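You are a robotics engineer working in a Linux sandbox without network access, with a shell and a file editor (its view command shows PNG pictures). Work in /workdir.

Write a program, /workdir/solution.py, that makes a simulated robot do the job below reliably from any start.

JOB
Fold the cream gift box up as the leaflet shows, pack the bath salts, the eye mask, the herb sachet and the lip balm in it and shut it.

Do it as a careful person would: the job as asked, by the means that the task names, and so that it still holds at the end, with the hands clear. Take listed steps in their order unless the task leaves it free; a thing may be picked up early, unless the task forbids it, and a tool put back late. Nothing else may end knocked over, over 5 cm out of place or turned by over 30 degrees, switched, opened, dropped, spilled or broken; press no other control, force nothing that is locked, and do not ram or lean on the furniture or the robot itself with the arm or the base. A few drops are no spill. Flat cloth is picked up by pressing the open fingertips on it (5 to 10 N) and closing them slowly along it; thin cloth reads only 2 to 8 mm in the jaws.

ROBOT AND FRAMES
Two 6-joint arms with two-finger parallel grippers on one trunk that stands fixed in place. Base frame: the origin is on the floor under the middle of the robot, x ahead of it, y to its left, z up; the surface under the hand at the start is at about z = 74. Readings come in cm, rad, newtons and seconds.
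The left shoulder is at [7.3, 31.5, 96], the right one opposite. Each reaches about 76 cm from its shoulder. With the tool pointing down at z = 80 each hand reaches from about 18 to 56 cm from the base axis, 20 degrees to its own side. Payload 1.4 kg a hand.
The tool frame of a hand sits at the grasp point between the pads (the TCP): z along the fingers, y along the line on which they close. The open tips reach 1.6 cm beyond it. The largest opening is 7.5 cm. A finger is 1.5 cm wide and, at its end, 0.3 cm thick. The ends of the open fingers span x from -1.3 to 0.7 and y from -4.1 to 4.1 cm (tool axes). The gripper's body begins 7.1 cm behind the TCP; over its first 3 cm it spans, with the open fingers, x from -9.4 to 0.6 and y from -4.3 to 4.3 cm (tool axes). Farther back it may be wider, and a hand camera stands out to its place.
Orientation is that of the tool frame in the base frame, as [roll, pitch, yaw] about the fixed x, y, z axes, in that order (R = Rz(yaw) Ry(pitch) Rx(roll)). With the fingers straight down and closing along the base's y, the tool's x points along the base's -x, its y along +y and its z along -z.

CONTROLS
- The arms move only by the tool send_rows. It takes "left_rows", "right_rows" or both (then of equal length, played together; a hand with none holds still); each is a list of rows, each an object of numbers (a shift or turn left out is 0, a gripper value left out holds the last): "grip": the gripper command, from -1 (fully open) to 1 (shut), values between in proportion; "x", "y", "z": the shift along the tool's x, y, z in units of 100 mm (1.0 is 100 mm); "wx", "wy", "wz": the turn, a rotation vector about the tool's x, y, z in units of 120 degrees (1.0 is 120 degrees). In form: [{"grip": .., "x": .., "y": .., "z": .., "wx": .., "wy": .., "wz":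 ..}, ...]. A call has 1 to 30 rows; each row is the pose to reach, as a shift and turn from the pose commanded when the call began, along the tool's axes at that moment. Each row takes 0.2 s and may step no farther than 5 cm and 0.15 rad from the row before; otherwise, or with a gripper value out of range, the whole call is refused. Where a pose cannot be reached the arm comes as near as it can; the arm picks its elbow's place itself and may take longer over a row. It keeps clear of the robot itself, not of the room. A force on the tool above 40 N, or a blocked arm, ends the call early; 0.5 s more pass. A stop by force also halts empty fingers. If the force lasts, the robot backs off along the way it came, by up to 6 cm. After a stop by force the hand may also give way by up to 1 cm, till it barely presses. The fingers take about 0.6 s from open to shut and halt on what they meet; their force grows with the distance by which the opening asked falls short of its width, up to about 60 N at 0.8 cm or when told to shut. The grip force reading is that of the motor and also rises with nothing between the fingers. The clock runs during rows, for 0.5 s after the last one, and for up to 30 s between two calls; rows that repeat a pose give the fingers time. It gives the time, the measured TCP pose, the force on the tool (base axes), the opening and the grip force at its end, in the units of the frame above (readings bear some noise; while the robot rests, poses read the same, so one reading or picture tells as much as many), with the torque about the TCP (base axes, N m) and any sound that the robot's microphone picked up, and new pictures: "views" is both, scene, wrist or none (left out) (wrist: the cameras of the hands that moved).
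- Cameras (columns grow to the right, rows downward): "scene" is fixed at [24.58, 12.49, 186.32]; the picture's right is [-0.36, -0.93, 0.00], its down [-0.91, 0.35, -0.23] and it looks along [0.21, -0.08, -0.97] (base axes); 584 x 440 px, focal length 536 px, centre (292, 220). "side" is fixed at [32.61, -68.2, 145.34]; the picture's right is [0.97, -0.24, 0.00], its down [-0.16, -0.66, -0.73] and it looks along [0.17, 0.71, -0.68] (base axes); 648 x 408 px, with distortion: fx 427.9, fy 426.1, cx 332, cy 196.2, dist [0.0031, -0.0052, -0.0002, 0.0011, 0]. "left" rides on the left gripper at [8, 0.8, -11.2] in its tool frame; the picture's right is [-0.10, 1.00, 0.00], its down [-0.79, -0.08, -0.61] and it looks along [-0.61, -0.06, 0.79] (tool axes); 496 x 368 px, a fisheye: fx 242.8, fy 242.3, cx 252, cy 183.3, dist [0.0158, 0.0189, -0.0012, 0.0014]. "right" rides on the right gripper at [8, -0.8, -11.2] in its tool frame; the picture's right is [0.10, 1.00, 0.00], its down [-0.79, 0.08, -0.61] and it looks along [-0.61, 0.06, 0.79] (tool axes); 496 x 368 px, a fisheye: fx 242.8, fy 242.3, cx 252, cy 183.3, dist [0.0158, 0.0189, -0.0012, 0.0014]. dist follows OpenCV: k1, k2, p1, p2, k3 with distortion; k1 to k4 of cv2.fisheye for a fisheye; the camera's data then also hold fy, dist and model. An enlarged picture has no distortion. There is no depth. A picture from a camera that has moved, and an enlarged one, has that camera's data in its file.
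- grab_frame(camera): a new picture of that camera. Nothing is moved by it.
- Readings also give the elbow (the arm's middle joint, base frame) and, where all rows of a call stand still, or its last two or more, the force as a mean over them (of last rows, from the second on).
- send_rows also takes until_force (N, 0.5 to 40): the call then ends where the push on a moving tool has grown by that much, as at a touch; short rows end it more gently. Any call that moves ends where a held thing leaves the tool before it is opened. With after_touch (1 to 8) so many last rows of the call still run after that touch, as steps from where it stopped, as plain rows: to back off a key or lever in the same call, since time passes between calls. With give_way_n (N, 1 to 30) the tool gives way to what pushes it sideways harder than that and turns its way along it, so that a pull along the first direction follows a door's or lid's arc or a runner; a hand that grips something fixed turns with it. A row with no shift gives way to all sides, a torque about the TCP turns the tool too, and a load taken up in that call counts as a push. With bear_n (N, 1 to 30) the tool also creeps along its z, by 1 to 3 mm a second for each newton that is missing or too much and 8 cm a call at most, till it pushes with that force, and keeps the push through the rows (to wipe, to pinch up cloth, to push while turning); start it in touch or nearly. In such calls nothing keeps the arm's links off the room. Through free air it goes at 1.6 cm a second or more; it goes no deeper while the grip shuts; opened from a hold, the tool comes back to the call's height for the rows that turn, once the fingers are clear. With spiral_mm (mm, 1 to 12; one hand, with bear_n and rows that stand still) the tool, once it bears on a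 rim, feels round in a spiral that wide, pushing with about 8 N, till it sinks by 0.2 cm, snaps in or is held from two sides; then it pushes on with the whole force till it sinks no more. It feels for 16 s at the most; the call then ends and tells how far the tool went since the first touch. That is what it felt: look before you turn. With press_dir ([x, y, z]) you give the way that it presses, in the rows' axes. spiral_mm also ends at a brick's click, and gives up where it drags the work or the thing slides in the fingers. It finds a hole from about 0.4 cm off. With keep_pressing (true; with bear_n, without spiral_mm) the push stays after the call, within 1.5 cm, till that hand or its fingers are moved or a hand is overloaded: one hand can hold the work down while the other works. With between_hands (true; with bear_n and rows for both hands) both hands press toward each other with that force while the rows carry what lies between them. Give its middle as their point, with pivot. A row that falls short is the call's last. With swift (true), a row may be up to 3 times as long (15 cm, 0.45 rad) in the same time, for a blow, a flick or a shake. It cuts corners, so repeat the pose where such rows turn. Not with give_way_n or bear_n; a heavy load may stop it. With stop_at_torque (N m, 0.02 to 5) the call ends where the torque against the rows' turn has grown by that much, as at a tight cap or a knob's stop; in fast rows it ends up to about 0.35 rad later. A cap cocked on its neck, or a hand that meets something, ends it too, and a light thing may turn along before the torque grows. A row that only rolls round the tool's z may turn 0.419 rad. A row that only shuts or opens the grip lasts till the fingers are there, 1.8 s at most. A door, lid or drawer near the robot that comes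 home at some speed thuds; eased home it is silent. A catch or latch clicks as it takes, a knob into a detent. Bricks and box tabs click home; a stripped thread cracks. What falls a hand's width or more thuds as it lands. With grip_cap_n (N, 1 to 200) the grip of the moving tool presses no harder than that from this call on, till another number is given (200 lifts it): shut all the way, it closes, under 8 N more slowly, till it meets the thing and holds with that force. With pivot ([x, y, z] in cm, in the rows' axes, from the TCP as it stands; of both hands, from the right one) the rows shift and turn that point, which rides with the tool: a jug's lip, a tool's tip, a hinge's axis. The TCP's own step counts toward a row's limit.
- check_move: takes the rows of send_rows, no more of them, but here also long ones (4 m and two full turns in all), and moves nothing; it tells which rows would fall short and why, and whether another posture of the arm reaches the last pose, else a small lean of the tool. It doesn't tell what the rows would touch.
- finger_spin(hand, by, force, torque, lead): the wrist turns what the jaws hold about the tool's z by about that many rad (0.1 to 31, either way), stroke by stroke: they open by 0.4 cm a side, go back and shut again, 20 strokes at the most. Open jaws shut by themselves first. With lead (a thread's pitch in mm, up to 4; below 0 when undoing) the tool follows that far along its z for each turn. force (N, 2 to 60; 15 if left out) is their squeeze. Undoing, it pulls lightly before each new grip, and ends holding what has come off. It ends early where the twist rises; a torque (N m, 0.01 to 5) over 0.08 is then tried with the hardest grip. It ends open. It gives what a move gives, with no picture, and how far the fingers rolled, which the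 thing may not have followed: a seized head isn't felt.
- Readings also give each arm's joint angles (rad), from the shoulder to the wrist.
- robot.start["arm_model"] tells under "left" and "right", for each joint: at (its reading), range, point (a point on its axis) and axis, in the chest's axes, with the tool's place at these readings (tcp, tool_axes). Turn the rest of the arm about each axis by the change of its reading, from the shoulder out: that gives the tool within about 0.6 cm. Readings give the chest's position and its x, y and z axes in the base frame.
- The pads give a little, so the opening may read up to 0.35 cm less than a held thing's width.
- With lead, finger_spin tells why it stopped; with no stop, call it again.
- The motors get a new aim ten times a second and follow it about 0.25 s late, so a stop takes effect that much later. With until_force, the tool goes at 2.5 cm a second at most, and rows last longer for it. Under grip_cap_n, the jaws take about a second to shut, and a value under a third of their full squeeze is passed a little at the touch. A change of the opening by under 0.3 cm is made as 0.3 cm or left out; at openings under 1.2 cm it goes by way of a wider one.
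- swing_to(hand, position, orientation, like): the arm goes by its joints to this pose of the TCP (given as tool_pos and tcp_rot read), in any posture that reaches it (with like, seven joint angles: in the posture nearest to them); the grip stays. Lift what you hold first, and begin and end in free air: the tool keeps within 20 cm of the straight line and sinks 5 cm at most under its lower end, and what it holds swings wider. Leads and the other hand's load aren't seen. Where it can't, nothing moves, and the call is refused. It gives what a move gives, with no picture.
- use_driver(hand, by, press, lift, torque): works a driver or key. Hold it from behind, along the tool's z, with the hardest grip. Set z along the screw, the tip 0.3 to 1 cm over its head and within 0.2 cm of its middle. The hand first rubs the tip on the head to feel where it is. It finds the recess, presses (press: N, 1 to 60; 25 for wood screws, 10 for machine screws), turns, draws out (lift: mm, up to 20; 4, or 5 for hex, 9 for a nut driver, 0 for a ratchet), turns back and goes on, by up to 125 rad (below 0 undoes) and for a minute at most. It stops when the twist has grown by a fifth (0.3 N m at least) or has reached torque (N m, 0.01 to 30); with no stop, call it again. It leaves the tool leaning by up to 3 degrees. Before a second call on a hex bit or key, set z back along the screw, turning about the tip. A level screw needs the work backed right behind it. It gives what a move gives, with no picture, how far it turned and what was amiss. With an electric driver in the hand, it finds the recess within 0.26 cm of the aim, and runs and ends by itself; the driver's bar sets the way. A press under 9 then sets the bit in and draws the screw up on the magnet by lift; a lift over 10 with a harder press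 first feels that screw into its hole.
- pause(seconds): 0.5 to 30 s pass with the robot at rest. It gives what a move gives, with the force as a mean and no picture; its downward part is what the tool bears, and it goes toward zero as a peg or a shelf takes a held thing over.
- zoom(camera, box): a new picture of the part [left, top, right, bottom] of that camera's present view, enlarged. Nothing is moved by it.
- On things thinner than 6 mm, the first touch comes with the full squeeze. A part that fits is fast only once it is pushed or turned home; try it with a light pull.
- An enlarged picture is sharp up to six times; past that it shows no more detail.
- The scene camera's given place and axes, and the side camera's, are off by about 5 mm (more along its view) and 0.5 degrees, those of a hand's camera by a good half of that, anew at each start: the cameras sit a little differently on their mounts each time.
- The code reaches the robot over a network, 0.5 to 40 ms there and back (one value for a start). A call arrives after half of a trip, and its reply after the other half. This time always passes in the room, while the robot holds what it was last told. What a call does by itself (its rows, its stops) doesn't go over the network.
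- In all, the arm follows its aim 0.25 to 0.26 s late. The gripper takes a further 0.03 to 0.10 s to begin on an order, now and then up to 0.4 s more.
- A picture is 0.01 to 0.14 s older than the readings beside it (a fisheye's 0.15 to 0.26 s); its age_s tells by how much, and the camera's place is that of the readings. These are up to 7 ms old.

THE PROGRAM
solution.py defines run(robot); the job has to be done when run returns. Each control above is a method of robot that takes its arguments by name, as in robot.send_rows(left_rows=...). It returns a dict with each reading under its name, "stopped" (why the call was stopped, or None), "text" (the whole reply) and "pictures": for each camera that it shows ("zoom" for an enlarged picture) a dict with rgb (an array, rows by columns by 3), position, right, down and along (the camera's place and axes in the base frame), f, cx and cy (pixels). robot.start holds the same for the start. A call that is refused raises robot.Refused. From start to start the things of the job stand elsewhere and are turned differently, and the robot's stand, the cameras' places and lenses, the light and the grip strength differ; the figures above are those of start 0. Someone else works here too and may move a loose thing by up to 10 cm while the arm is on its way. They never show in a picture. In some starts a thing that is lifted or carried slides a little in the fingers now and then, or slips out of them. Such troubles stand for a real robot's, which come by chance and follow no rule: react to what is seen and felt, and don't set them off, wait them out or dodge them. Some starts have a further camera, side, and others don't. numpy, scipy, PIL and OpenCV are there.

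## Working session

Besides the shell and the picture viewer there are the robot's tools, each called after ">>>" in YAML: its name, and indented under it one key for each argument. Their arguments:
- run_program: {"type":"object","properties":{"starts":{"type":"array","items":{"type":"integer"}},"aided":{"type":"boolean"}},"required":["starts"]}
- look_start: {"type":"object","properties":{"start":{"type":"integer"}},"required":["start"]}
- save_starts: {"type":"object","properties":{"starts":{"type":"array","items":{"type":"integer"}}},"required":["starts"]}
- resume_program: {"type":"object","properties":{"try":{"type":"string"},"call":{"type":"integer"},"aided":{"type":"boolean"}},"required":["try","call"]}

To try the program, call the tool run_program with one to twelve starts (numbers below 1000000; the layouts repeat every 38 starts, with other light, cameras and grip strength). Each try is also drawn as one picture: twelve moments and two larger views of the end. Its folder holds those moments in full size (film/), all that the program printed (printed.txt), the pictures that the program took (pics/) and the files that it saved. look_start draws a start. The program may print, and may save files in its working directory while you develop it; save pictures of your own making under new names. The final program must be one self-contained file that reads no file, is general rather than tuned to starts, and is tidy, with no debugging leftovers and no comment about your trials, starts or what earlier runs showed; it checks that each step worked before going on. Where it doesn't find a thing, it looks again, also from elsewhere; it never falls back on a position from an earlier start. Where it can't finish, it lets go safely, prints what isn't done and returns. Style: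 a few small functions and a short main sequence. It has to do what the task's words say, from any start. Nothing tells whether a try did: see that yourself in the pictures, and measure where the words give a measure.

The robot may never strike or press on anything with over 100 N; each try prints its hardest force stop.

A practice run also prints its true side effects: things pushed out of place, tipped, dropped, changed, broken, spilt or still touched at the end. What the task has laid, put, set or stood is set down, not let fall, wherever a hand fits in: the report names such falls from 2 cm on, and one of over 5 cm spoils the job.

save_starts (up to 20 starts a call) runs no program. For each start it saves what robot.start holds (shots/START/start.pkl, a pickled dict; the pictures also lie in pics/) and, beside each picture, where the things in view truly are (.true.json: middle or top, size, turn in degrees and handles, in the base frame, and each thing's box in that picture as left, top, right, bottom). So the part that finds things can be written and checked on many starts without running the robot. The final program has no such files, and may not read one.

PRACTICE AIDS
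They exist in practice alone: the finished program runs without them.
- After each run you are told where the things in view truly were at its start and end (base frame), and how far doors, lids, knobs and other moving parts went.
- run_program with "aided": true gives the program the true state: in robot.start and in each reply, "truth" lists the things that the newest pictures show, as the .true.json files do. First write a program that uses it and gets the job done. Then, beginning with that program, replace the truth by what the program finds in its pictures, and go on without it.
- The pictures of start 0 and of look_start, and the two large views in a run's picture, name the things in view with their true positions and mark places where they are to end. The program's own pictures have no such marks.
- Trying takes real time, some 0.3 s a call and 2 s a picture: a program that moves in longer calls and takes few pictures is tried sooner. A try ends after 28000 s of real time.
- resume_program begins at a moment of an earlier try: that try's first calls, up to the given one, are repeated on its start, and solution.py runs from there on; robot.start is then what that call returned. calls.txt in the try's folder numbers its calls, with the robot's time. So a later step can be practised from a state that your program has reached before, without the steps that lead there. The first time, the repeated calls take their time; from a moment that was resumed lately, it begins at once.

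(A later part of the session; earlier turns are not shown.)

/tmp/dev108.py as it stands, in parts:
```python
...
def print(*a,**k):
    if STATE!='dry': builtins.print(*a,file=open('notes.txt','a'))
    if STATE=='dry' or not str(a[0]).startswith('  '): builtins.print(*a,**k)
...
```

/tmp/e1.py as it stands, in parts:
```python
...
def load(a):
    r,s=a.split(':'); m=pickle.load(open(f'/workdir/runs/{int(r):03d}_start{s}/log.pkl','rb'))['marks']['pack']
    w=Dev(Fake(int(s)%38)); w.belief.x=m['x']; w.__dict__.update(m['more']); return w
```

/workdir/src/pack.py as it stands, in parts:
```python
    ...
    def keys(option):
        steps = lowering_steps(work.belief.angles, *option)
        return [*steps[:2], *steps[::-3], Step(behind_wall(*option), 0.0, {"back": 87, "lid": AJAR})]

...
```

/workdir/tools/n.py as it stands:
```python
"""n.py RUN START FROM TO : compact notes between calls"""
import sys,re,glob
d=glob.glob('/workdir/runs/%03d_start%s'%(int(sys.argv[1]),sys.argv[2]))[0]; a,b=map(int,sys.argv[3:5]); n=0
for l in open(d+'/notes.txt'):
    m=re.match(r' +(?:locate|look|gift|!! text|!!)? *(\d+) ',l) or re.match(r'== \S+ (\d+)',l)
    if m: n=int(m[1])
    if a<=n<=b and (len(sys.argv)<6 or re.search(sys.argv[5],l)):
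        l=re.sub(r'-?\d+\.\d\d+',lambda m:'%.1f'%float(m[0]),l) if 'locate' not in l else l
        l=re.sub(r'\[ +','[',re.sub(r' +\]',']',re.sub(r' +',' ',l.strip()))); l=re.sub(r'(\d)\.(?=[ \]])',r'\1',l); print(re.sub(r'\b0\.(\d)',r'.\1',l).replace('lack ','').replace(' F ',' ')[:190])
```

```bash
cd /workdir && python3 - <<'E'
import pickle,numpy as np
D=pickle.load(open('runs/127_start388/log.pkl','rb'))
print(D.keys())
L=D['log']
T={}
for r in L:
    T.update({t['name']:t for t in r.get('truth',[])})
    if (603<=r['n']<=632 or 890<=r['n']<=906) and 'left_width' in r:
        print(r['n'],r['left_tool_pos'],np.round(r['left_tcp_rot'],2),r['left_force'],r['left_width'],r['left_finger_force'],r.get('stopped'))
    if r['n'] in (606,893):
        for n,t in T.items(): print('   ',{k:v for k,v in t.items() if k in('name','centre','top','size','turn','yaw','turn_deg')})
for r in L:
    if r.get('stopped'): print(r['n'],r['stopped'][:200])
print(L[606].keys())
E
cat tools/tr.py | head -40; ls runs/127_start388/pics | grep -E '^0?6(06|12)'
```

```text
dict_keys(['log', 'marks', 'views', 'joints'])
603 [40.65, -2.88, 76.01] [-3.06  0.14  1.08] [2.7, -3.0, 3.1] 0.0 44.1 None
604 [40.49, -2.63, 77.18] [-3.05  0.13  1.08] [3.4, -3.0, -3.7] 0.0 43.5 None
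605 [60.54, 38.47, 79.89] [3.03 0.45 2.16] [0.2, -1.0, 1.9] 7.01 0.0 None
    {'name': 'cream gift box', 'centre': [41.0, -8.6, 74.1], 'size': [17.3, 15.8, 0.3], 'yaw': 140.0}
    {'name': 'bath salts', 'centre': [62.1, 38.1, 76.2], 'size': [6.6, 4.4, 2.0], 'yaw': 126.0}
    {'name': 'cream gift box inside', 'top': [40.9, -8.7, 74.3], 'size': [14.6, 12.1], 'yaw': 140.0}
    {'name': 'eye mask', 'centre': [55.5, 34.3, 76.1], 'size': [7.0, 4.2, 1.8], 'yaw': 121.0}
    {'name': 'herb sachet', 'centre': [42.7, 26.2, 76.1], 'size': [6.4, 4.4, 1.8], 'yaw': 120.0}
    {'name': 'lip balm', 'centre': [49.3, 29.9, 76.2], 'size': [6.2, 3.0, 2.0], 'yaw': 127.0}
    {'name': 'cream gift box front wall', 'centre': [46.1, -2.5, 76.6]}
    {'name': 'cream gift box wall top', 'centre': [45.9, -2.8, 79.1]}
    {'name': 'cream gift box right side', 'centre': [34.4, -3.0, 76.6]}
    {'name': 'cream gift box right front ear', 'centre': [41.5, 0.9, 76.7]}
    {'name': 'cream gift box inner wall', 'centre': [45.7, -3.1, 76.7]}
    {'name': 'cream gift box left side', 'centre': [47.6, -14.2, 76.6]}
    {'name': 'cream gift box left front ear', 'centre': [50.3, -6.5, 76.7]}
    {'name': 'cream gift box back wall', 'centre': [34.3, -16.4, 74.7]}
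    {'name': 'cream gift box right back ear', 'centre': [31.5, -10.6, 76.7]}
    {'name': 'cream gift box left back ear', 'centre': [40.4, -18.5, 76.7]}
    {'name': 'cream gift box lid flap', 'centre': [25.8, -26.5, 87.0]}
    {'name': 'cream gift box lid', 'centre': [29.2, -22.5, 80.2]}
    {'name': 'cream gift box right lid wing', 'centre': [23.4, -16.3, 81.8]}
    {'name': 'cream gift box left lid wing', 'centre': [36.1, -27.1, 81.8]}
    {'name': 'gift board', 'centre': [52.5, 32.0, 74.6], 'size': [13.0, 30.0, 1.2], 'yaw': 123.0}
    {'name': 'gift box leaflet', 'centre': [65.3, -13.1, 87.3], 'size': [42.0, 19.3, 26.5], 'yaw': -94.0}
607 [60.78, 38.13, 78.5] [3.03 0.44 2.15] [-12.0, -2.5, 0.1] 7.01 0.0 None
608 [60.72, 38.35, 78.25] [3.04 0.44 2.15] [-9.4, -2.4, 0.3] 7.01 0.0 None
609 [60.54, 38.36, 76.95] [3.05 0.45 2.15] [7.5, 2.5, 8.3] 7.04 0.0 None
610 [60.61, 38.38, 79.16] [3.04 0.45 2.15] [0.0, 0.2, -2.1] 7.01 0.2 None
611 [60.79, 38.5, 79.18] [3.03 0.45 2.15] [-0.6, -0.3, 1.8] 7.01 0.1 None
613 [60.74, 37.74, 77.99] [3.04 0.44 2.14] [-5.3, -1.0, 2.4] 7.01 0.1 None
614 [60.41, 38.2, 77.97] [3.04 0.43 2.16] [13.7, 2.5, -1.7] 7.01 0.0 None
615 [60.93, 37.96, 78.99] [3.03 0.44 2.14] [7.4, 1.6, -0.8] 7.01 0.1 None
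616 [60.91, 38.15, 78.71] [3.03 0.44 2.14] [-1.5, -0.3, 1.6] 7.01 0.3 None
617 [60.77, 38.04, 76.93] [3.05 0.46 2.16] [7.8, 2.3, 6.7] 7.04 0.7 None
618 [60.78, 38.17, 79.61] [3.05 0.46 2.15] [0.2, -0.5, -2.8] 7.01 0.1 None
619 [60.84, 38.3, 79.61] [3.04 0.45 2.16] [-2.1, -0.7, 2.1] 7.01 0.0 None
621 [60.69, 38.37, 78.5] [3.05 0.45 2.15] [6.7, 0.8, 1.2] 7.01 0.0 None
622 [60.65, 38.3, 76.96] [3.04 0.45 2.15] [2.6, 2.0, 5.9] 7.04 0.5 None
623 [60.67, 38.3, 79.17] [3.05 0.45 2.15] [-0.5, 0.0, -2.0] 7.01 0.0 None
624 [60.95, 38.45, 79.78] [3.03 0.45 2.15] [-6.1, -1.8, 1.3] 7.01 0.1 None
626 [60.77, 38.47, 78.63] [3.04 0.45 2.15] [5.2, 1.0, 1.0] 7.01 0.2 None
627 [60.62, 38.43, 78.41] [3.04 0.43 2.16] [-5.0, -1.7, 0.8] 7.01 0.0 None
628 [60.66, 38.4, 77.0] [3.04 0.44 2.16] [2.7, 2.1, 7.4] 7.04 0.2 None
629 [60.59, 38.41, 79.29] [3.05 0.43 2.16] [-0.2, -0.1, -3.0] 7.01 0.1 None
630 [60.71, 38.43, 79.86] [3.03 0.44 2.15] [0.6, 0.9, 2.9] 7.01 0.1 None
632 [60.65, 38.33, 78.86] [3.04 0.43 2.16] [1.9, 0.6, 1.6] 7.01 0.1 None
890 [60.86, 38.2, 77.02] [3.04 0.44 2.15] [0.5, 1.3, 5.5] 7.04 0.6 None
891 [61.11, 38.18, 79.75] [3.03 0.44 2.15] [12.8, 3.7, -1.5] 7.01 0.0 None
892 [60.99, 38.24, 79.82] [3.03 0.44 2.15] [7.2, 1.5, 1.2] 7.01 0.1 None
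    {'name': 'cream gift box', 'centre': [41.0, -8.6, 74.1], 'size': [17.3, 15.8, 0.3], 'yaw': 140.0}
    {'name': 'bath salts', 'centre': [62.2, 38.1, 76.2], 'size': [6.6, 4.4, 2.0], 'yaw': 126.0}
    {'name': 'cream gift box inside', 'top': [40.9, -8.7, 74.3], 'size': [14.6, 12.1], 'yaw': 140.0}
    {'name': 'eye mask', 'centre': [55.6, 34.3, 76.1], 'size': [7.0, 4.2, 1.8], 'yaw': 121.0}
    {'name': 'herb sachet', 'centre': [42.8, 26.1, 76.1], 'size': [6.4, 4.4, 1.8], 'yaw': 120.0}
    {'name': 'lip balm', 'centre': [49.4, 29.9, 76.2], 'size': [6.2, 3.0, 2.0], 'yaw': 127.0}
    {'name': 'cream gift box front wall', 'centre': [46.1, -2.5, 76.6]}
    {'name': 'cream gift box wall top', 'centre': [45.9, -2.8, 79.1]}
    {'name': 'cream gift box right side', 'centre': [34.4, -3.0, 76.6]}
    {'name': 'cream gift box right front ear', 'centre': [41.5, 0.9, 76.7]}
    {'name': 'cream gift box inner wall', 'centre': [45.7, -3.1, 76.7]}
    {'name': 'cream gift box left side', 'centre': [47.6, -14.2, 76.6]}
    {'name': 'cream gift box left front ear', 'centre': [50.3, -6.5, 76.7]}
    {'name': 'cream gift box back wall', 'centre': [34.3, -16.4, 74.7]}
    {'name': 'cream gift box right back ear', 'centre': [31.5, -10.6, 76.7]}
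    {'name': 'cream gift box left back ear', 'centre': [40.4, -18.5, 76.7]}
    {'name': 'cream gift box lid flap', 'centre': [25.8, -26.5, 87.0]}
    {'name': 'cream gift box lid', 'centre': [29.2, -22.5, 80.2]}
    {'name': 'cream gift box right lid wing', 'centre': [23.4, -16.3, 81.8]}
    {'name': 'cream gift box left lid wing', 'centre': [36.1, -27.1, 81.8]}
    {'name': 'gift board', 'centre': [52.6, 31.9, 74.6], 'size': [13.0, 30.0, 1.2], 'yaw': 123.0}
    {'name': 'gift box leaflet', 'centre': [65.3, -13.1, 87.3], 'size': [42.0, 19.3, 26.5], 'yaw': -94.0}
894 [60.62, 38.22, 78.8] [3.04 0.44 2.15] [7.1, 1.9, 0.8] 7.01 0.0 None
895 [60.83, 38.17, 77.04] [3.04 0.44 2.14] [3.5, 1.3, 5.7] 7.04 0.6 None
896 [60.82, 38.08, 76.96] [3.04 0.45 2.15] [-1.5, 0.6, 7.7] 7.01 0.3 None
897 [60.82, 38.08, 76.99] [3.04 0.45 2.14] [-6.5, -0.3, 6.5] 7.04 0.4 None
898 [60.84, 38.08, 77.01] [3.04 0.45 2.14] [5.6, 3.5, 6.3] 7.04 0.6 None
899 [60.86, 38.03, 77.07] [3.04 0.45 2.15] [-1.4, 1.5, 2.8] 7.01 0.1 None
900 [60.85, 38.01, 77.08] [3.04 0.45 2.15] [0.4, 1.6, -0.1] 4.48 8.1 None
901 [60.81, 38.04, 80.34] [3.05 0.45 2.15] [-7.6, -1.2, -1.9] 4.48 8.6 None
902 [59.31, 39.16, 82.82] [3.06 0.44 2.15] [2.7, -0.3, -1.8] 4.48 8.2 None
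903 [45.22, -7.19, 83.64] [2.68 0.4  2.24] [-8.7, 10.5, -0.5] 4.48 8.5 None
906 [45.29, -6.97, 79.2] [2.67 0.43 2.23] [1.5, -2.1, 0.8] 4.48 8.4 None
43 stopped in row 4 (right hand): the force on the tool passed its limit at 40 N (the readings are from after the stop); the commanded pose is now the measured one
dict_keys(['n', 'stopped', 'taken', 'truth'])
"""tr.py RUN START FROM TO names : true angles when they change"""
import sys,glob,pickle,numpy as np
d=glob.glob('/workdir/runs/%03d_start%s'%(int(sys.argv[1]),sys.argv[2]))[0]; a,b=map(int,sys.argv[3:5])
S={'s+':'right side','s-':'left side','fE+':'right front ear','fE-':'left front ear','bE+':'right back ear','bE-':'left back ear','f':'front wall','top':'wall top','inner':'inner wall','b':'back wall','lid':'lid','w+':'right lid wing','w-':'left lid wing','flap':'lid flap'}
last=None;T={}
for r in pickle.load(open(d+'/log.pkl','rb'))['log']:
    T.update({t['name']:t for t in r.get('truth',[])})
    if not a<=r['n']<=b: continue
    v=np.array([T.get('cream gift box '+S[k],{}).get('now',np.nan) for k in sys.argv[5].split(',')])
    if last is None or np.abs(v-last).max()>float(sys.argv[6] if len(sys.argv)>6 else 2):
        B=T['cream gift box']; print(r['n'],v.round(0),np.round(B['centre'],1),B['yaw'],B.get('tilt',''),'F',r.get('left_force'),r.get('right_force'),r.get('left_width'),r.get('right_width')); last=v
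612_left.json
612_left.png
```

```bash
cd /workdir && cat src/watch.py; cat src/main.py
```

```text
# ---------------------------------------------------------------- keeping track by the cameras

STANCES = (((0, 0, 14), 140, 15, 160, OPEN), ((4, 2, 7), 120, 35, 120, 0), ((-5, 2, 7), 70, 20, 70, 0))


def seen(work, pic, arm=None):
    blockers = np.vstack([arm_balls(each.hand, each.q + work.belief[each.hand], each.width) for each in work.arms])
    return View(work.belief, pic, arm, blockers, work.tints.get(arm and arm.hand, 0.0), work.edge)


def hand_view(work, arm):
    work.belief.stray(arm.hand)
    return seen(work, work.robot.grab_frame(camera=arm.hand)["pictures"][arm.hand], arm)


def box_view(work):
    """The scene camera's picture, enlarged round the box."""
    pic, points = work.scene, carry(work.belief.box, work.card())
    middle, size = (points.min(0) + points.max(0)) / 2, 2 * np.array([pic["cx"], pic["cy"]])
    part = size * min(1.0, (np.ptp(points, axis=0).max() / 2 + 26) * pic["f"] / np.linalg.norm(middle - pic["position"]) / size[1])
    corner = np.clip(pixels(pic, carry(inverse(camera_pose(pic)), middle)) - part / 2, 0, size - part)
    return seen(work, work.robot.zoom(camera="scene", box=[int(v) for v in (*corner, *(corner + part))])["pictures"]["zoom"])


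def locate(work, views, least=0.0):
    """Fits the box to pictures, and searches the first one if it isn't where it was. Returns how far it has moved;
    that is infinite if it isn't found, or less than the least share of its outline is."""
    belief = work.belief
    belief.doubt("box", [0.2, 0.2, 0, 0.015])
    (x, y, _, yaw), was, before = belief["box"], belief.box, (belief.x.copy(), belief.P.copy())
    views = [view for view in views if len(outlines(view)[0]) > 15] or views
    shares = [fit_box(view) for view in views]
    for enough, near, turns in ((0.85, np.arange(-3, 4), (-6, 0, 6)), (0.65, np.arange(-12, 13, 2), range(-30, 31, 10))):
        if np.mean(shares) < enough:
            so_far, (belief.x, belief.P) = (shares, belief.x, belief.P), map(np.copy, before)
            belief.assume("box", find_box(views[0], x + near, y + near, np.degrees(yaw) + turns), [1.0, 1.0, 0.05, 0.06])
            shares = [fit_box(view) for view in views]
            if np.mean(shares) < np.mean(so_far[0]) + 0.1:
                shares, belief.x, belief.P = so_far
    return np.dot(apart(was, belief.box), (1, 12)) if shares[0] > 0.3 and np.mean(shares) > least else np.inf


def aim(work, arm):
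    """Corrects where a hand is taken to be beside the box, by a picture from where it stands."""
    if locate(work, [box_view(work), hand_view(work, arm)], 0.53) > 2.5:
        raise Trouble("the box isn't as it was left")


def read_box(work, views):
    """Tells whether the box is found. The front wall's top is too narrow to be read."""
    work.belief.doubt("creases", [0.8 * (name != "top") for name in CREASES])
    for name, angle in work.expected.items():
        work.belief.assume(name, angle, 0.2 if name == "top" else 10.0)
    moved = locate(work, views)
    doubtful = {"front" if name == "top" else name for name, support in zip(CREASES, sum(view.support for view in views)) if support < -10}
    amiss = {name: work.belief.angles[name] for name in doubtful}
    likely = {name: angle for name, angle in {**(amiss if moved < np.inf else {}), **work.expected}.items() if name != "top"}
    if likely:
        read_creases(work.belief, views, likely)
        moved = locate(work, views)
    return moved < np.inf


def look(work, arm=None, away=False):
    """Finds where the box is, and how far the creases that were worked on, or are amiss, have come.
    The arm's camera helps; then that arm may go away, out of the scene camera's view."""
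    views = [hand_view(work, arm)] if arm else []
    if away:
        read_box(work, [box_view(work), *views])
        park(work, arm)
    if not read_box(work, [box_view(work), *views]):
        raise Trouble("the box isn't where it was")
    work.expected = {}


def hover(work, arm, spot, towards, tilt, camera, width):
    """Brings a hand over the box, or as near to that as it can come."""
    def cost(pose, budget):
        panels = work.panels({})
        return awkward(work, arm.hand, joints_for(arm.hand, pose), OPEN, panels)[0] + 3 * closeness(hand_balls(pose, OPEN), panels, WIDE_GAP)

    side = SIDE[arm.hand]
    places = np.linspace(work.belief["box"][:3] + np.multiply(spot, [1, side, 1]), [29, side * 28, TABLE + 15], 13)
    pose, _ = cheapest([(k / 3 + up / 6, rigid(lean(side * towards, tilt, side * camera), place + up * UP))
                        for (k, place), up in product(enumerate(places), (0, 5, 10))], cost)
    travel(work, arm, pose, width)


def inspect(work):
    """A look with both hands out of the way, helped by the camera of the one that gets over the box best."""
    withdraw(work)
    if not read_box(work, [box_view(work)]):
        seek_box(work, table_views(work))
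    lid_up = work.belief.angles["back"] + work.belief.angles["lid"] > 30
    arm = max(work.arms, key=lambda arm: SIDE[arm.hand] * carry(work.belief.box, [0, -25 * lid_up, 0])[1])
    with suppress(Trouble):
        hover(work, arm, *STANCES[0])
        look(work, arm, away=True)


def calibrate(work, arm):
    """Three pictures of the flat blank tell the joints' offsets and the hand camera's place."""
    for stance in STANCES:
        hover(work, arm, *stance)
        work.robot.pause(seconds=0.5)
        view = hand_view(work, arm)
        fit_fingertips(view)
        locate(work, [box_view(work), view])
    park(work, arm)


def table_views(work):
    """Pictures of the table: the scene camera's, then the hands' from one place after another."""
    withdraw(work)
    yield seen(work, work.robot.grab_frame(camera="scene")["pictures"]["scene"])
    for arm, (x, y, camera) in product(work.arms, ((33, 22, 180), (40, 30, 135), (30, 0, 150))):
        with suppress(Trouble):
            travel(work, arm, rigid(lean(180, 10, SIDE[arm.hand] * camera), [x, SIDE[arm.hand] * y, TABLE + 20]), OPEN)
        yield hand_view(work, arm)


def seek_box(work, views):
    belief = work.belief
    for view in views:
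        before = belief.x.copy(), belief.P.copy()
        belief.assume("box", find_box(view, work.edge + np.arange(3, 40, 3), range(-45, 25, 3), range(0, 360, 15)), SPREAD["box"])
        if fit_box(view) > 0.5:
            return
        belief.x, belief.P = before
    raise Trouble("the box isn't to be found")


def see_gifts(work, view, names):
    """Notes the places of these gifts, and returns those that the picture doesn't show."""
    found = {name: find_gift(view, name, work.ground) for name in names}
    work.gifts.update({name: place for name, place in found.items() if place is not None})
    return [name for name in names if found[name] is None]


def seek_gifts(work, names):
    for view in table_views(work):
        names = see_gifts(work, view, names)
        if not names:
            return
    raise Trouble(f"the {names[0]} isn't to be found")


def see_gift(work, view, name):
    """Brings a gift's place up to date, and tells how far off it was."""
    was, place = work.gifts[name], find_gift(view, name, work.ground)
    if place is None:
        seek_gifts(work, [name])
        return np.inf
    work.gifts[name] = np.array([*place[:3], was[3] + (place[3] - was[3] + np.pi / 2) % np.pi - np.pi / 2])
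    return np.linalg.norm((work.gifts[name] - was) * [1, 1, 1, 3])


def survey(work):
    """Finds the table's edge and colour, the leaflet and the blank in the pictures from the start."""
    pictures = work.robot.start["pictures"]
    work.scene = pictures["scene"]
    work.edge = table_edge(seen(work, work.scene))
    for arm in (None, *work.arms):
        work.tints[arm and arm.hand] = table_tint(seen(work, pictures[arm.hand if arm else "scene"], arm), work.edge)
    view = seen(work, work.scene)
    work.things = find_leaflet(view, work.edge)
    seek_box(work, chain([view], table_views(work)))


def get_ready(work):
    for arm in work.arms:
        park(work, arm)
    for arm in work.arms:
        calibrate(work, arm)
    seek_gifts(work, list(GIFTS))
    row = np.array(list(work.gifts.values()))[:, :2]
    along = np.linalg.svd(row - row.mean(0))[2][0]
    work.board = placed([*row.mean(0), TABLE, np.arctan2(-along[0], along[1])])
    balls = carry(work.board, plane(np.linspace(-4.5, 4.5, 4), np.linspace(-13, 13, 11), BOARD[2]).reshape(-1, 3))
    work.things = np.vstack([work.things, np.pad(balls, ((0, 0), (0, 1)), constant_values=2.0)])


# ---------------------------------------------------------------- the job

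JOBS = (
    ("finding the box", survey),
    ("finding the gifts", get_ready),
    ("folding the sides up", fold_sides),
    ("folding the ears in", fold_ears),
    ("folding the front wall up", fold_front),
    ("rolling the front wall over till its tabs click", roll_front),
    ("folding the back wall up", fold_back),
    ("folding the lid's wings and flap in", fold_lid),
    ("checking the front wall", check_front),
    ("packing the gifts", pack),
    ("shutting the lid", shut),
    ("pressing the lid home", press_home),
)


def run(robot):
    work = Work(robot)
    for done, (_, job) in enumerate(JOBS):
        try:
            persist(work, job)
        except (Trouble, robot.Refused) as trouble:
            with suppress(Trouble, robot.Refused):
                withdraw(work)
            print(f"Stopped: {trouble}. Not done: {', '.join(name for name, _ in JOBS[done:])}.")
            return
    print("The box is folded, packed and shut.")
```

```bash
cd /workdir && cat src/place.py; python3 tools/n.py 127 388 0 120 | cut -c1-180 | head -60
```

```text
# ---------------------------------------------------------------- putting the box where the hands have room

EASY = 4.0          # a plan that costs less is good enough
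DRAG_FORCE = 8.0


class NoRoom(Trouble):
    pass


@contextmanager
def supposing(work, place):
    """Lets the box stand elsewhere, in thought."""
    index, real = work.belief.index["box"], work.belief["box"]
    work.belief.x[index] = place
    yield
    work.belief.x[index] = real


def clearance(work, points, place):
    """The least by which the card is clear of things and of the trunk, and its middle behind the table's edge."""
    points = carry(placed(place), points)
    return min(gap_between(np.pad(points, ((0, 0), (0, 1))), work.things) - 1.5, points[:, 0].min() - TRUNK_FRONT - 1.5,
               points[:, 0].mean() - work.edge - 3, place[0] - work.edge - 4)


def walls_up(work):
    return [name for name in SIDES if work.belief.angles[name] > 60]


def free_places(work, liked):
    """Places to which the box can be slid, those near the one liked or its mirror image first. A flat blank keeps its turn."""
    here, points, places = work.belief["box"], work.card(), []
    for x, y, yaw in (liked, (liked[0], -liked[1], 180 - liked[2])):
        more = 3 * (1 - np.cos(here[3] - np.radians(yaw))) if walls_up(work) else 5 * (y > 0)
        turns = np.radians(yaw + np.arange(-45, 46, 15)) if walls_up(work) else here[3:]
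        for ahead, aside, turned in product(max(-3, work.edge + 4.2 - x) + np.arange(0, 19, 3), range(-24, 13, 4), turns):
            cost = more + np.hypot(ahead, aside / 2) + 8 * (1 - np.cos(turned - np.radians(yaw))) ** 0.5
            places.append((cost, x + ahead, y + aside, here[2], here[3] + (turned - here[3] + np.pi) % (2 * np.pi) - np.pi))
    least = min(clearance(work, points, here) - 0.3, 0)
    return (place for place in np.array(sorted(places))[:, 1:] if clearance(work, points, place) > 0
            and all(clearance(work, points, on_way) > least for on_way in np.linspace(here, place, 12)))


def holds(work):
    """Ways to take hold of the box, with their cost: jaws on a side wall, or else a finger on the floor."""
    now = work.belief.angles
    if walls_up(work):
        return [(abs(spot) / 20 + (slant / 30) ** 2, wall_hold(name, 86, spot, slant, camera))
                for name, spot, slant, camera in product(walls_up(work), WALL_SPOTS, (0, -20, 20), (1, -1))]
    return [((tilt / 50) ** 2 + np.hypot(*spot) / 30, Step(rigid(lean(way, tilt, way + camera), [*spot, CARD]), 0.0, now, -np.eye(3), DRAG_FORCE))
            for spot, way, tilt, camera in product(((0, 0), (0, -5), (0, 5), (5, 0)), range(0, 360, 45), (8, 25), (0, 90, -90))]


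def slide(work, place):
    """Slides the box towards a place, as far as one hand can with one hold. Tells whether it is there."""
    here, gripped = work.belief["box"], bool(walls_up(work))

    def cost(option, budget):
        arm, step, part = option
        total = 0.0
        for at in np.linspace(here + part * (place - here), here, 4):
            with supposing(work, at):
                total = max(total, stroke_cost(work, arm, [step, drawn_back(step)], PANELS)[0])
            if total > min(budget, UNFIT):
                return np.inf
        return total

    best, _ = cheapest([(so_far + 6 * (1 - part), (arm, step, part)) for so_far, step in holds(work)
                        for arm in work.arms for part in (1.0, 0.6, 0.3)], cost)
    if not best:
        raise Trouble("no hand can move the box")
    arm, step, part = best
    park(work, arm.partner)
    travel(work, arm, work.belief.box @ drawn_back(step).pose, 3.5 * gripped)
    aim(work, arm)
    here = work.belief["box"]
    arm.move(work.belief.box @ step.pose, pace=1.0)
    push = np.zeros(3) if gripped else DRAG_FORCE * (0.5 * unit((place - here)[:3] * [1, 1, 0]) - UP)
    arm.grip(0, hold=1) if gripped else arm.press(push * UP)
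    held, start = inverse(work.belief.box) @ arm.goal, arm.pose
    arm.follow([arm.wanted] * 2, push=push)
    arm.move(*[placed(at) @ held for at in np.linspace(here, here + part * (place - here), 9)[1:]], pace=1.2, push=push, hold=2)
    end = arm.goal[:3, 3] + start[:3, 3] - carry(work.belief.box, held[:3, 3])
    for _ in range(2):
        arm.shift(np.clip(end - arm.pose[:3, 3], -1.5, 1.5) * [1, 1, 0], pace=0.5, push=push)
    box = arm.pose @ inverse(start) @ work.belief.box
    turned = rotvec(box[:3, :3] @ work.belief.box[:3, :3].T)[2] * gripped
    work.belief.assume("box", [*box[:2, 3], here[2], here[3] + turned], [1.0, 1.0, 0.05, 0.06])
    arm.grip(3.0, hold=1) if gripped else arm.follow([arm.wanted] * 3)
    arm.move(arm.goal @ rigid(np.eye(3), -4 * UP), pace=1.5)
    look(work, arm)
    return part == 1 and np.linalg.norm((work.belief["box"] - place)[:2]) < 2.5


def bring(work, place):
    let_go(work)
    for attempt in range(5):
        if slide(work, place):
            return
    raise Trouble("the box doesn't get to its place")


def with_room(work, liked, plan):
    """plan() gives a cost and what is to be done; if that is too awkward where the box stands, the box is moved first."""
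    for attempt in range(4):
        cost, *found = plan()
        if cost < EASY * (1 + attempt) and cost < UNFIT:
            return found
        let_go(work)
        lowest, best = min(cost - 1, UNFIT), None
        for k, place in enumerate(islice(free_places(work, liked), 200)):
            with supposing(work, place):
                lowest, best = min((lowest, best), (plan()[0], place), key=lambda pair: pair[0])
            if lowest < min(0.75 * EASY + k / 15, UNFIT) or k >= 60 and lowest < UNFIT:
                break
        if best is not None:
            bring(work, best)
        elif cost < UNFIT:
            return plan()[1:]
        else:
            break
    raise NoRoom("the hands find no room for it")
== survey 0 t=0
== real 1 cpu 1 [29.4 -6.5 176.3] off .1 -.0 -.7 |
locate 6 [.98, .91] moved .5 left [.69 2.09 .68] off .6 -.2 -.7
locate 10 [.99, .95] moved .2 left [-.11 -.29 .18] off .7 -.4 -.6
locate 14 [.98, .93] moved .0 left [-.12 .11 .1] off .7 -.4 -.7
locate 19 [.98, .97] moved .1 right [-.67 .23 -.06] off .6 -.3 -.7
locate 23 [.98, .96] moved .1 right [-.08 -.02 .13] off .6 -.3 -.7
locate 27 [.98, .97] moved .1 right [-.19 .01 .04] off .5 -.2 -.7
gift 29 bath salts scene [1.3 .8] [.9 -1.0 -0 -.7]
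gift 29 eye mask scene [1.2 .8] [.9 -.8 0 .1]
gift 29 herb sachet scene [1.0 .8] [.8 -.7 0 -1.0]
gift 29 lip balm scene [1.3 .8] [.9 -.6 0 -2.2]
== ready 29 t=55
== real 43 cpu 4 [29.8 -6.6 176.3] off .5 -.2 -.7 |
plan 3.7 at [29.8 -6.6 176.3] left (-3, -1, -24) pin [3 2.5] [-.1 .4 .9] [.2 -.9 .4] 28.2s
locate 33 [.99, .95] moved .0 right [-.05 .02 .07] off .5 -.2 -.7
locate 40 [.98, .95] moved .3 left [.19 -.4 -.37] off .7 -.4 -.7
!! 43 stopped stopped in row 4 (right hand): the force on the tool passed its limit at 40 N (the readings are from after the stop); the commanded pose is now the measured one
45 0>0 [-13.9 -3.3 .1] [-.1 .1 -0] [.3 .3 .1]
46 3>-0 [-13.8 -3.5 .3] [-.1 .2 .1] [0 -11 .4]
47 6>-0 [-13.8 -3.5 .2] [-.1 .2 .5] [0 -11 1.2]
48 9>2 [-13.9 -3.6 .4] [-.0 .2 .6] [0 -10.9 2.7]
49 13>6 [-13.8 -3.5 .7] [-.1 .2 .6] [-0 -10.8 3.9]
50 16>8 [-13.8 -3.6 .8] [-0 .2 .7] [0 -10.7 4.8]
51 19>12 [-13.7 -3.6 1.2] [-.0 .3 .6] [-0 -10.5 5.8]
52 22>16 [-13.6 -3.6 1.5] [.0 .3 .6] [0 -10.4 6.3]
53 25>18 [-13.6 -3.6 1.6] [.1 .3 .7] [0 -10.3 6.6]
54 28>22 [-13.4 -3.6 1.9] [.0 .3 .6] [0 -10.2 7.1]
55 32>26 [-13.3 -3.6 2.3] [.0 .3 .5] [0 -10.1 7.3]
56 35>29 [-13.2 -3.6 2.5] [.0 .3 .5] [0 -10.1 7.4]
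plan 2.8 at [30.1 -6.6 176.3] left (-3, -1, -24) pin stay 7.5s
locate 62 [.98, .53, .98, .5] moved .2 left [.15 -.35 -.51] off .9 -.4 -.5
65 9>12 [-13.2 -2.8 .5] [-.6 -.2 .1] [-.6 -.2 .5]
66 15>13 [-13.3 -2.8 .5] [.2 .0 .5] [-0 -7.7 .8]
67 21>20 [-13.1 -2.9 .9] [.2 .1 .6] [0 -7.2 3.1]
68 27>26 [-13.0 -2.9 1.4] [.2 .1 .6] [0 -6.6 4.7]
69 33>33 [-12.7 -2.9 1.9] [.2 .1 .5] [0 -6 5.9]
70 39>38 [-12.5 -2.9 2.2] [.3 .1 .6] [0 -5.5 6.6]
71 48>65 [-11.2 -3.0 3.5] [-.6 .2 -.2] [0 -3.9 7.7]
72 57>77 [-10.3 -2.9 3.8] [-.9 .1 -.2] [-0 -2.6 6.8]
73 66>85 [-9.6 -2.9 4.0] [-1.1 .1 -.1] [0 -1.6 6.3]
74 75>91 [-9.1 -2.9 4.0] [-.9 .1 .1] [-0 -.6 6]
75 82>98 [-8.5 -2.9 3.9] [-.9 .1 .1] [0 .1 5.9]
76 90>104 [-8.1 -3.0 3.8] [-.7 .2 .1] [0 .9 5.9]
77 100>119 [-7.1 -2.7 3.7] [-.9 -.1 .3] [0 1.1 6.1]
78 110>132 [-6.2 -2.7 3.2] [-1.1 -.1 .7] [0 1.1 6.3]
79 120>135 [-6.0 -2.6 3.2] [-.8 -.1 .5] [0 1.5 6.6]
80 130>137 [-5.9 -2.6 3.1] [-.3 -.2 .2] [-0 1.2 6.9]
81 140>138 [-5.9 -2.6 3.1] [.1 -.2 -.1] [-0 .8 7.4]
82 140>140 [-5.8 -2.7 3.0] [.0 -.1 0] [-0 .7 9.8]
locate 87 [.99, .98] moved .2 left [.3 -0 -.15] off .9 -.4 -.3 s-=76(82)
locate 87 [.99, .96] moved .0 left [.03 -.05 -.03] off .9 -.4 -.3
look 87 expected s-=81 | off .9 -.4 -.3 s-=81(82)
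plan 2.1 at [40 -8 175.0] right ('side-', -1, -15, 1, 42) pin [10.7 0] [.3 -.3 .9] [-0 -1 -.3] .6s
locate 93 [.97, .86] moved .1 right [.19 -.16 .04] off .9 -.5 -1.2
locate 103 [.99, .94] moved .9 right [.9 -.26 -.68] off 1.0 -.4 -.5 s-=86(82)
look 103 expected | off 1.0 -.4 -.5 s-=86(82)
slid True [40 -8 74 175.0] [40.9 -7.6 74.0 174.5]
plan 1.9 at [40 -8 175.0] right ('side-', -1, -15, 1, 42) pin [10.7 0] [.3 -.3 .9] [-0 -1 -.3] 1.1s
locate 106 [.99, .94] moved .0 right [.08 -.27 .12] off 1.0 -.4 -.5 s-=87(82)
```

```bash
cd /workdir && grep -n "def find_gift" -B30 -A45 src/see.py | cut -c1-200; grep -n "def ground" -A10 src/*.py;  grep -n "def persist" -A28 src/*.py | cut -c1-200; grep -n "def set_down" -A22 src/*.py | cut -c1-200
```

```text
107-def find_box(view, xs, ys, turns):
108-    poses = np.array(list(folded(view.belief.angles).values()))[EDGE_PANEL[::3]]
109-    points = np.vstack([place_points(poses, (EDGE_POINT + out * EDGE_OUT)[::3]) for out in (-2.0, -0.5, 0.5)])
110-    return best_place(view, view.card, points, np.repeat([1, 1, -1], len(poses)), xs, ys, turns)[1]
111-
112-
113-def find_leaflet(view, edge):
114-    """The room that the leaflet takes up."""
115-    face = [[x, v - 1, v] for x, v in product(np.linspace(-0.96, 0.96, 14), np.linspace(0.03, 0.97, 10))]
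116-    beside = [[x, -1.08, 0] for x in np.linspace(-1, 1, 30)] + [[x, v - 1, v] for x, v in product((-1.04, 1.04), np.linspace(0, 1, 10))]
117-    _, place = best_place(view, view.coloured(PAPER, (0.06, 0.05)) - view.table, np.array(face + beside) * LEAFLET,
118-                          np.repeat([1, -1], [len(face), len(beside)]), edge + np.arange(39, 78, 3), range(-45, 25, 4), range(-130, -49, 10))
119-    balls = np.array([[x, side * (1 - v), v] for x, side, v in product(np.linspace(-1, 1, 11), (1, -1), np.linspace(0.04, 1, 7))])
120-    return np.pad(carry(placed(place), balls * (LEAFLET - 1.5)), ((0, 0), (0, 1)), constant_values=2.6)
121-
122-
123-def gift_image(view, name):
124-    """1 where a picture has a gift's colour, less for the glare on its top, and -1 for the table, the board or the card."""
125-    along, across = np.moveaxis(view.chroma @ turn(UP, GIFTS[name].hue)[:2, :2], 2, 0)
126-    own = np.clip((along - 0.11 - 2.2 * np.abs(across)) / 0.08, 0, 1)
127-    usual = np.percentile(np.append(view.light[view.table > 0.5], 128), 90)
128-    glare = np.clip(10 * (view.light / usual - 1.05), 0, 1) * (view.chroma[..., 0] < 0.17)
129-    return (own + (1 - own) * (0.3 * glare - (1 - glare) * view.coloured((0.17, 0.0), (0.28, 0.09)))).astype(np.float32)
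130-
131-
132-def gift_fit(view, image, pose, size):
133-    """The number of pixels of a gift's colour within its outline at that pose, less that of the ground."""
134-    return covered(image, [cv2.convexHull(view.pixels(carry(pose, CORNERS * np.subtract(size, 0.08))).astype(np.float32))])
135-
136-
137:def find_gift(view, name, ground):
138-    """Where a picture shows a gift, if it does. ground(x, y) is the height of what it would lie on."""
139-    image, size = gift_image(view, name), np.array(GIFTS[name].size)
140-    points = plane(np.arange(12, 84, 0.5), np.arange(-55, 60, 0.5), TABLE + 2)
141-    colour = cv2.blur(np.maximum(2 * view.at(image, points) - 1, 0), (9, 9))
142-    x, y, _ = points.reshape(-1, 3)[colour.argmax()]
143-    z = ground(x, y) + size[2] / 2
144-    whole = size[0] * size[1] * view.scale([x, y, z]) ** 2
145-
146-    def score(place):
147-        return gift_fit(view, image, placed(place), size) / whole - 0.015 * (place[2] - z) ** 2 - 0.3 * (place[2] - z) ** 4
148-
149-    share, place = max((climb(score, (x, y, z, yaw), (0.8, 0.8, 0.5 if view.arm else 0.001, 0.4), 16) for yaw in (0, 1, 2)), key=lambda pair: pair[0])
150-    view.area = share, colour.max()
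151-    return place if share > 0.25 and colour.max() > 0.05 else None
152-
153-
154-def find_in_hand(view, name, held):
155-    """The hand's pose in the frame of the gift that it holds, which may have slid or tilted between the pads."""
156-    image, pose = gift_image(view, name), view.arm.pose
157-
158-    def slid(x, z, pitch):
159-        return held @ rigid(turn([0, 1, 0], 10 * pitch), [x, 0, z])
160-
161-    def score(by):
162-        return gift_fit(view, image, pose @ inverse(slid(*by)), GIFTS[name].size) / view.scale(pose[:3, 3]) ** 2 - 1.5 * np.log1p(np.square(by) / 0.25).sum()
163-
164-    return slid(*climb(score, np.zeros(3), 0.6)[1])
src/plan.py:47:    def ground(self, x, y):
src/plan.py-48-        """The height of the board, the box's floor or the table."""
src/plan.py-49-        if self.board is None or np.all(np.abs(carry(inverse(self.board), [x, y, TABLE])) < BOARD / 2):
src/plan.py-50-            return TABLE + BOARD[2]
src/plan.py-51-        return TABLE + CARD * np.all(np.abs(carry(inverse(self.belief.box), [x, y, TABLE])) < 8)
src/plan.py-52-
src/plan.py-53-
src/plan.py-54-def bulk(arm):
src/plan.py-55-    """The room that an arm takes up; the robot also keeps the other one clear of where it is aimed."""
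src/plan.py-56-    return np.vstack([arm_balls(arm.hand, q, arm.width) for q in (arm.wanted + arm.belief[arm.hand], joints_for(arm.hand, arm.aim))])
src/plan.py-57-
src/plan.py:290:def persist(work, job):
src/plan.py-291-    """Does a job; after a mishap the hands withdraw, and it is taken up again with a fresh look and more room."""
src/plan.py-292-    for work.caution in (0.0, 0.5, 1.0):
src/plan.py-293-        try:
src/plan.py-294-            return job(work)
src/plan.py-295-        except Trouble as trouble:
src/plan.py-296-            print("Taking it up again:", trouble)
src/plan.py-297-            inspect(work)
src/plan.py-298-    job(work)
src/plan.py:253:def set_down(work, arm, pose, height):
src/plan.py-254-    """Comes down from that height, sets a gift down, lets go of it and rises again."""
src/plan.py-255-    arm.move(shifted(pose, height * UP), shifted(pose, 3 * UP), pace=1.0)
src/plan.py-256-    arm.settle(0.15)
src/plan.py-257-    arm.move(shifted(pose, 0.8 * UP), pace=0.5)
src/plan.py-258-    arm.settle(0.15)
src/plan.py-259-    arm.move(pose, pace=0.4, push=-1.5 * UP, hold=1)
src/plan.py-260-    arm.press(0 * UP)
src/plan.py-261-    arm.grip(min(arm.width + 1.3, OPEN), hold=1)
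src/plan.py-262-    work.carried = None
src/plan.py-263-    arm.shift(height * UP, pace=1.2)
src/plan.py-264-
src/plan.py-265-
src/plan.py-266-def put_back(work):
src/plan.py-267-    """A gift that is still in a hand goes back to where it was taken."""
src/plan.py-268-    if work.carried:
src/plan.py-269-        arm, pose = work.carried
src/plan.py-270-        with suppress(Trouble):
src/plan.py-271-            travel(work, arm, shifted(pose, 3.5 * UP))
src/plan.py-272-        set_down(work, arm, pose, 3.5)
src/plan.py-273-
src/plan.py-274-
src/plan.py-275-def withdraw(work):
```

```bash
cd /workdir && python3 - <<'E'
import pickle,numpy as np
D=pickle.load(open('runs/127_start388/log.pkl','rb'))
L=D['log']
for r in L:
    if (30<=r['n']<=47) and 'left_width' in r:
        print(r['n'],r['right_tool_pos'],np.round(r['right_tcp_rot'],2),r['right_force'],r['right_width'],'| L',r['left_tool_pos'],r['left_force'],r.get('stopped'))
E
python3 tools/n.py 127 388 104 212 '^(plan|look|slid|!!|==|Taking)' | cut -c1-200; echo; cat runs/127_start546/printed.txt; python3 tools/n.py 127 546 29 300 '^(plan|look|slid|!!|Taking)' | cut -c1-220
```

```text
30 [26.06, -9.34, 79.22] [-3.11 -0.4   1.66] [1.6, -1.5, 2.4] 0.0 | L [23.13, 43.28, 96.05] [-0.9, 0.4, 2.0] None
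31 [26.03, -9.39, 77.26] [-3.11 -0.4   1.66] [0.9, -0.3, 1.1] 0.0 | L [23.13, 43.28, 96.05] [1.4, -0.6, 1.5] None
34 [25.97, -9.3, 76.02] [-3.11 -0.4   1.66] [-0.5, -2.6, 8.6] 0.0 | L [23.13, 43.28, 96.05] [-0.2, 0.0, 2.0] None
35 [25.95, -9.57, 75.77] [-3.11 -0.39  1.66] [-0.8, -0.2, 17.4] 0.0 | L [23.13, 43.28, 96.05] [-0.1, 0.1, 1.9] None
36 [25.77, -9.82, 75.63] [-3.1  -0.38  1.65] [-1.1, -0.4, 24.9] 0.0 | L [23.13, 43.28, 96.05] [0.1, 0.0, 2.1] None
37 [26.23, -9.67, 75.74] [-3.12 -0.39  1.65] [-5.8, 1.4, 23.0] 0.0 | L [23.13, 43.28, 96.05] [0.6, -0.5, 0.9] None
38 [26.24, -9.67, 75.73] [-3.12 -0.39  1.65] [-6.4, 1.3, 23.3] 0.0 | L [44.16, -1.82, 75.76] [3.0, -2.0, 1.6] None
41 [26.26, -9.68, 75.73] [-3.12 -0.39  1.65] [-4.2, 1.6, 21.9] 0.0 | L [43.92, -1.75, 75.14] [-3.4, 4.2, 7.8] None
42 [26.26, -9.68, 75.73] [-3.12 -0.39  1.65] [-5.2, 0.4, 24.1] 0.0 | L [43.63, -1.64, 75.1] [9.8, -0.6, 4.8] None
43 [25.95, -8.97, 76.34] [-3.1  -0.43  1.65] [-0.1, 0.2, -0.1] 0.0 | L [43.77, -1.92, 75.11] [2.2, -1.7, 0.3] stopped in row 4 (right hand): the force on the tool passed its limit at 40 N (the readings are from after the stop); the commanded pose is now the measured one
44 [26.37, -9.71, 75.68] [-3.12 -0.38  1.65] [-8.3, 1.2, 26.9] 0.0 | L [43.65, -1.8, 75.12] [1.4, -1.2, 1.1] None
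45 [26.35, -9.69, 75.69] [-3.12 -0.38  1.65] [-6.4, 0.4, 25.6] 0.0 | L [43.65, -1.85, 75.12] [-0.3, 0.9, 1.6] None
46 [26.34, -9.7, 75.69] [-3.12 -0.38  1.65] [-7.6, 0.2, 27.1] 0.0 | L [43.02, -1.66, 75.04] [14.8, -2.8, -1.4] None
47 [26.34, -9.7, 75.69] [-3.12 -0.38  1.65] [-7.5, 0.9, 26.0] 0.0 | L [43.0, -1.64, 74.97] [11.6, 1.2, 0.8] None
Taking it up again: the hands find no room for it
== sides 212 t=385

== survey 0 t=0
== ready 29 t=51
Taking it up again: the hands find no room for it
== sides 330 t=612
Taking it up again: a move was stopped: row 1 (row 1: the arm can't take that pose from this posture; short by 0.0 cm and 0.052 rad)
== ears 473 t=922
== up 525 t=1014
Taking it up again: a move was stopped: row 1 (row 1: the arm would meet the other arm; short by 0.3 cm and 0.017 rad)
== front 626 t=1191
== back 661 t=1260
== lid 734 t=1443
== check 734 t=1443
== pack 866 t=1620
== shut 958 t=1758
== home 970 t=1788
Taking it up again: the hands find no room for it
```

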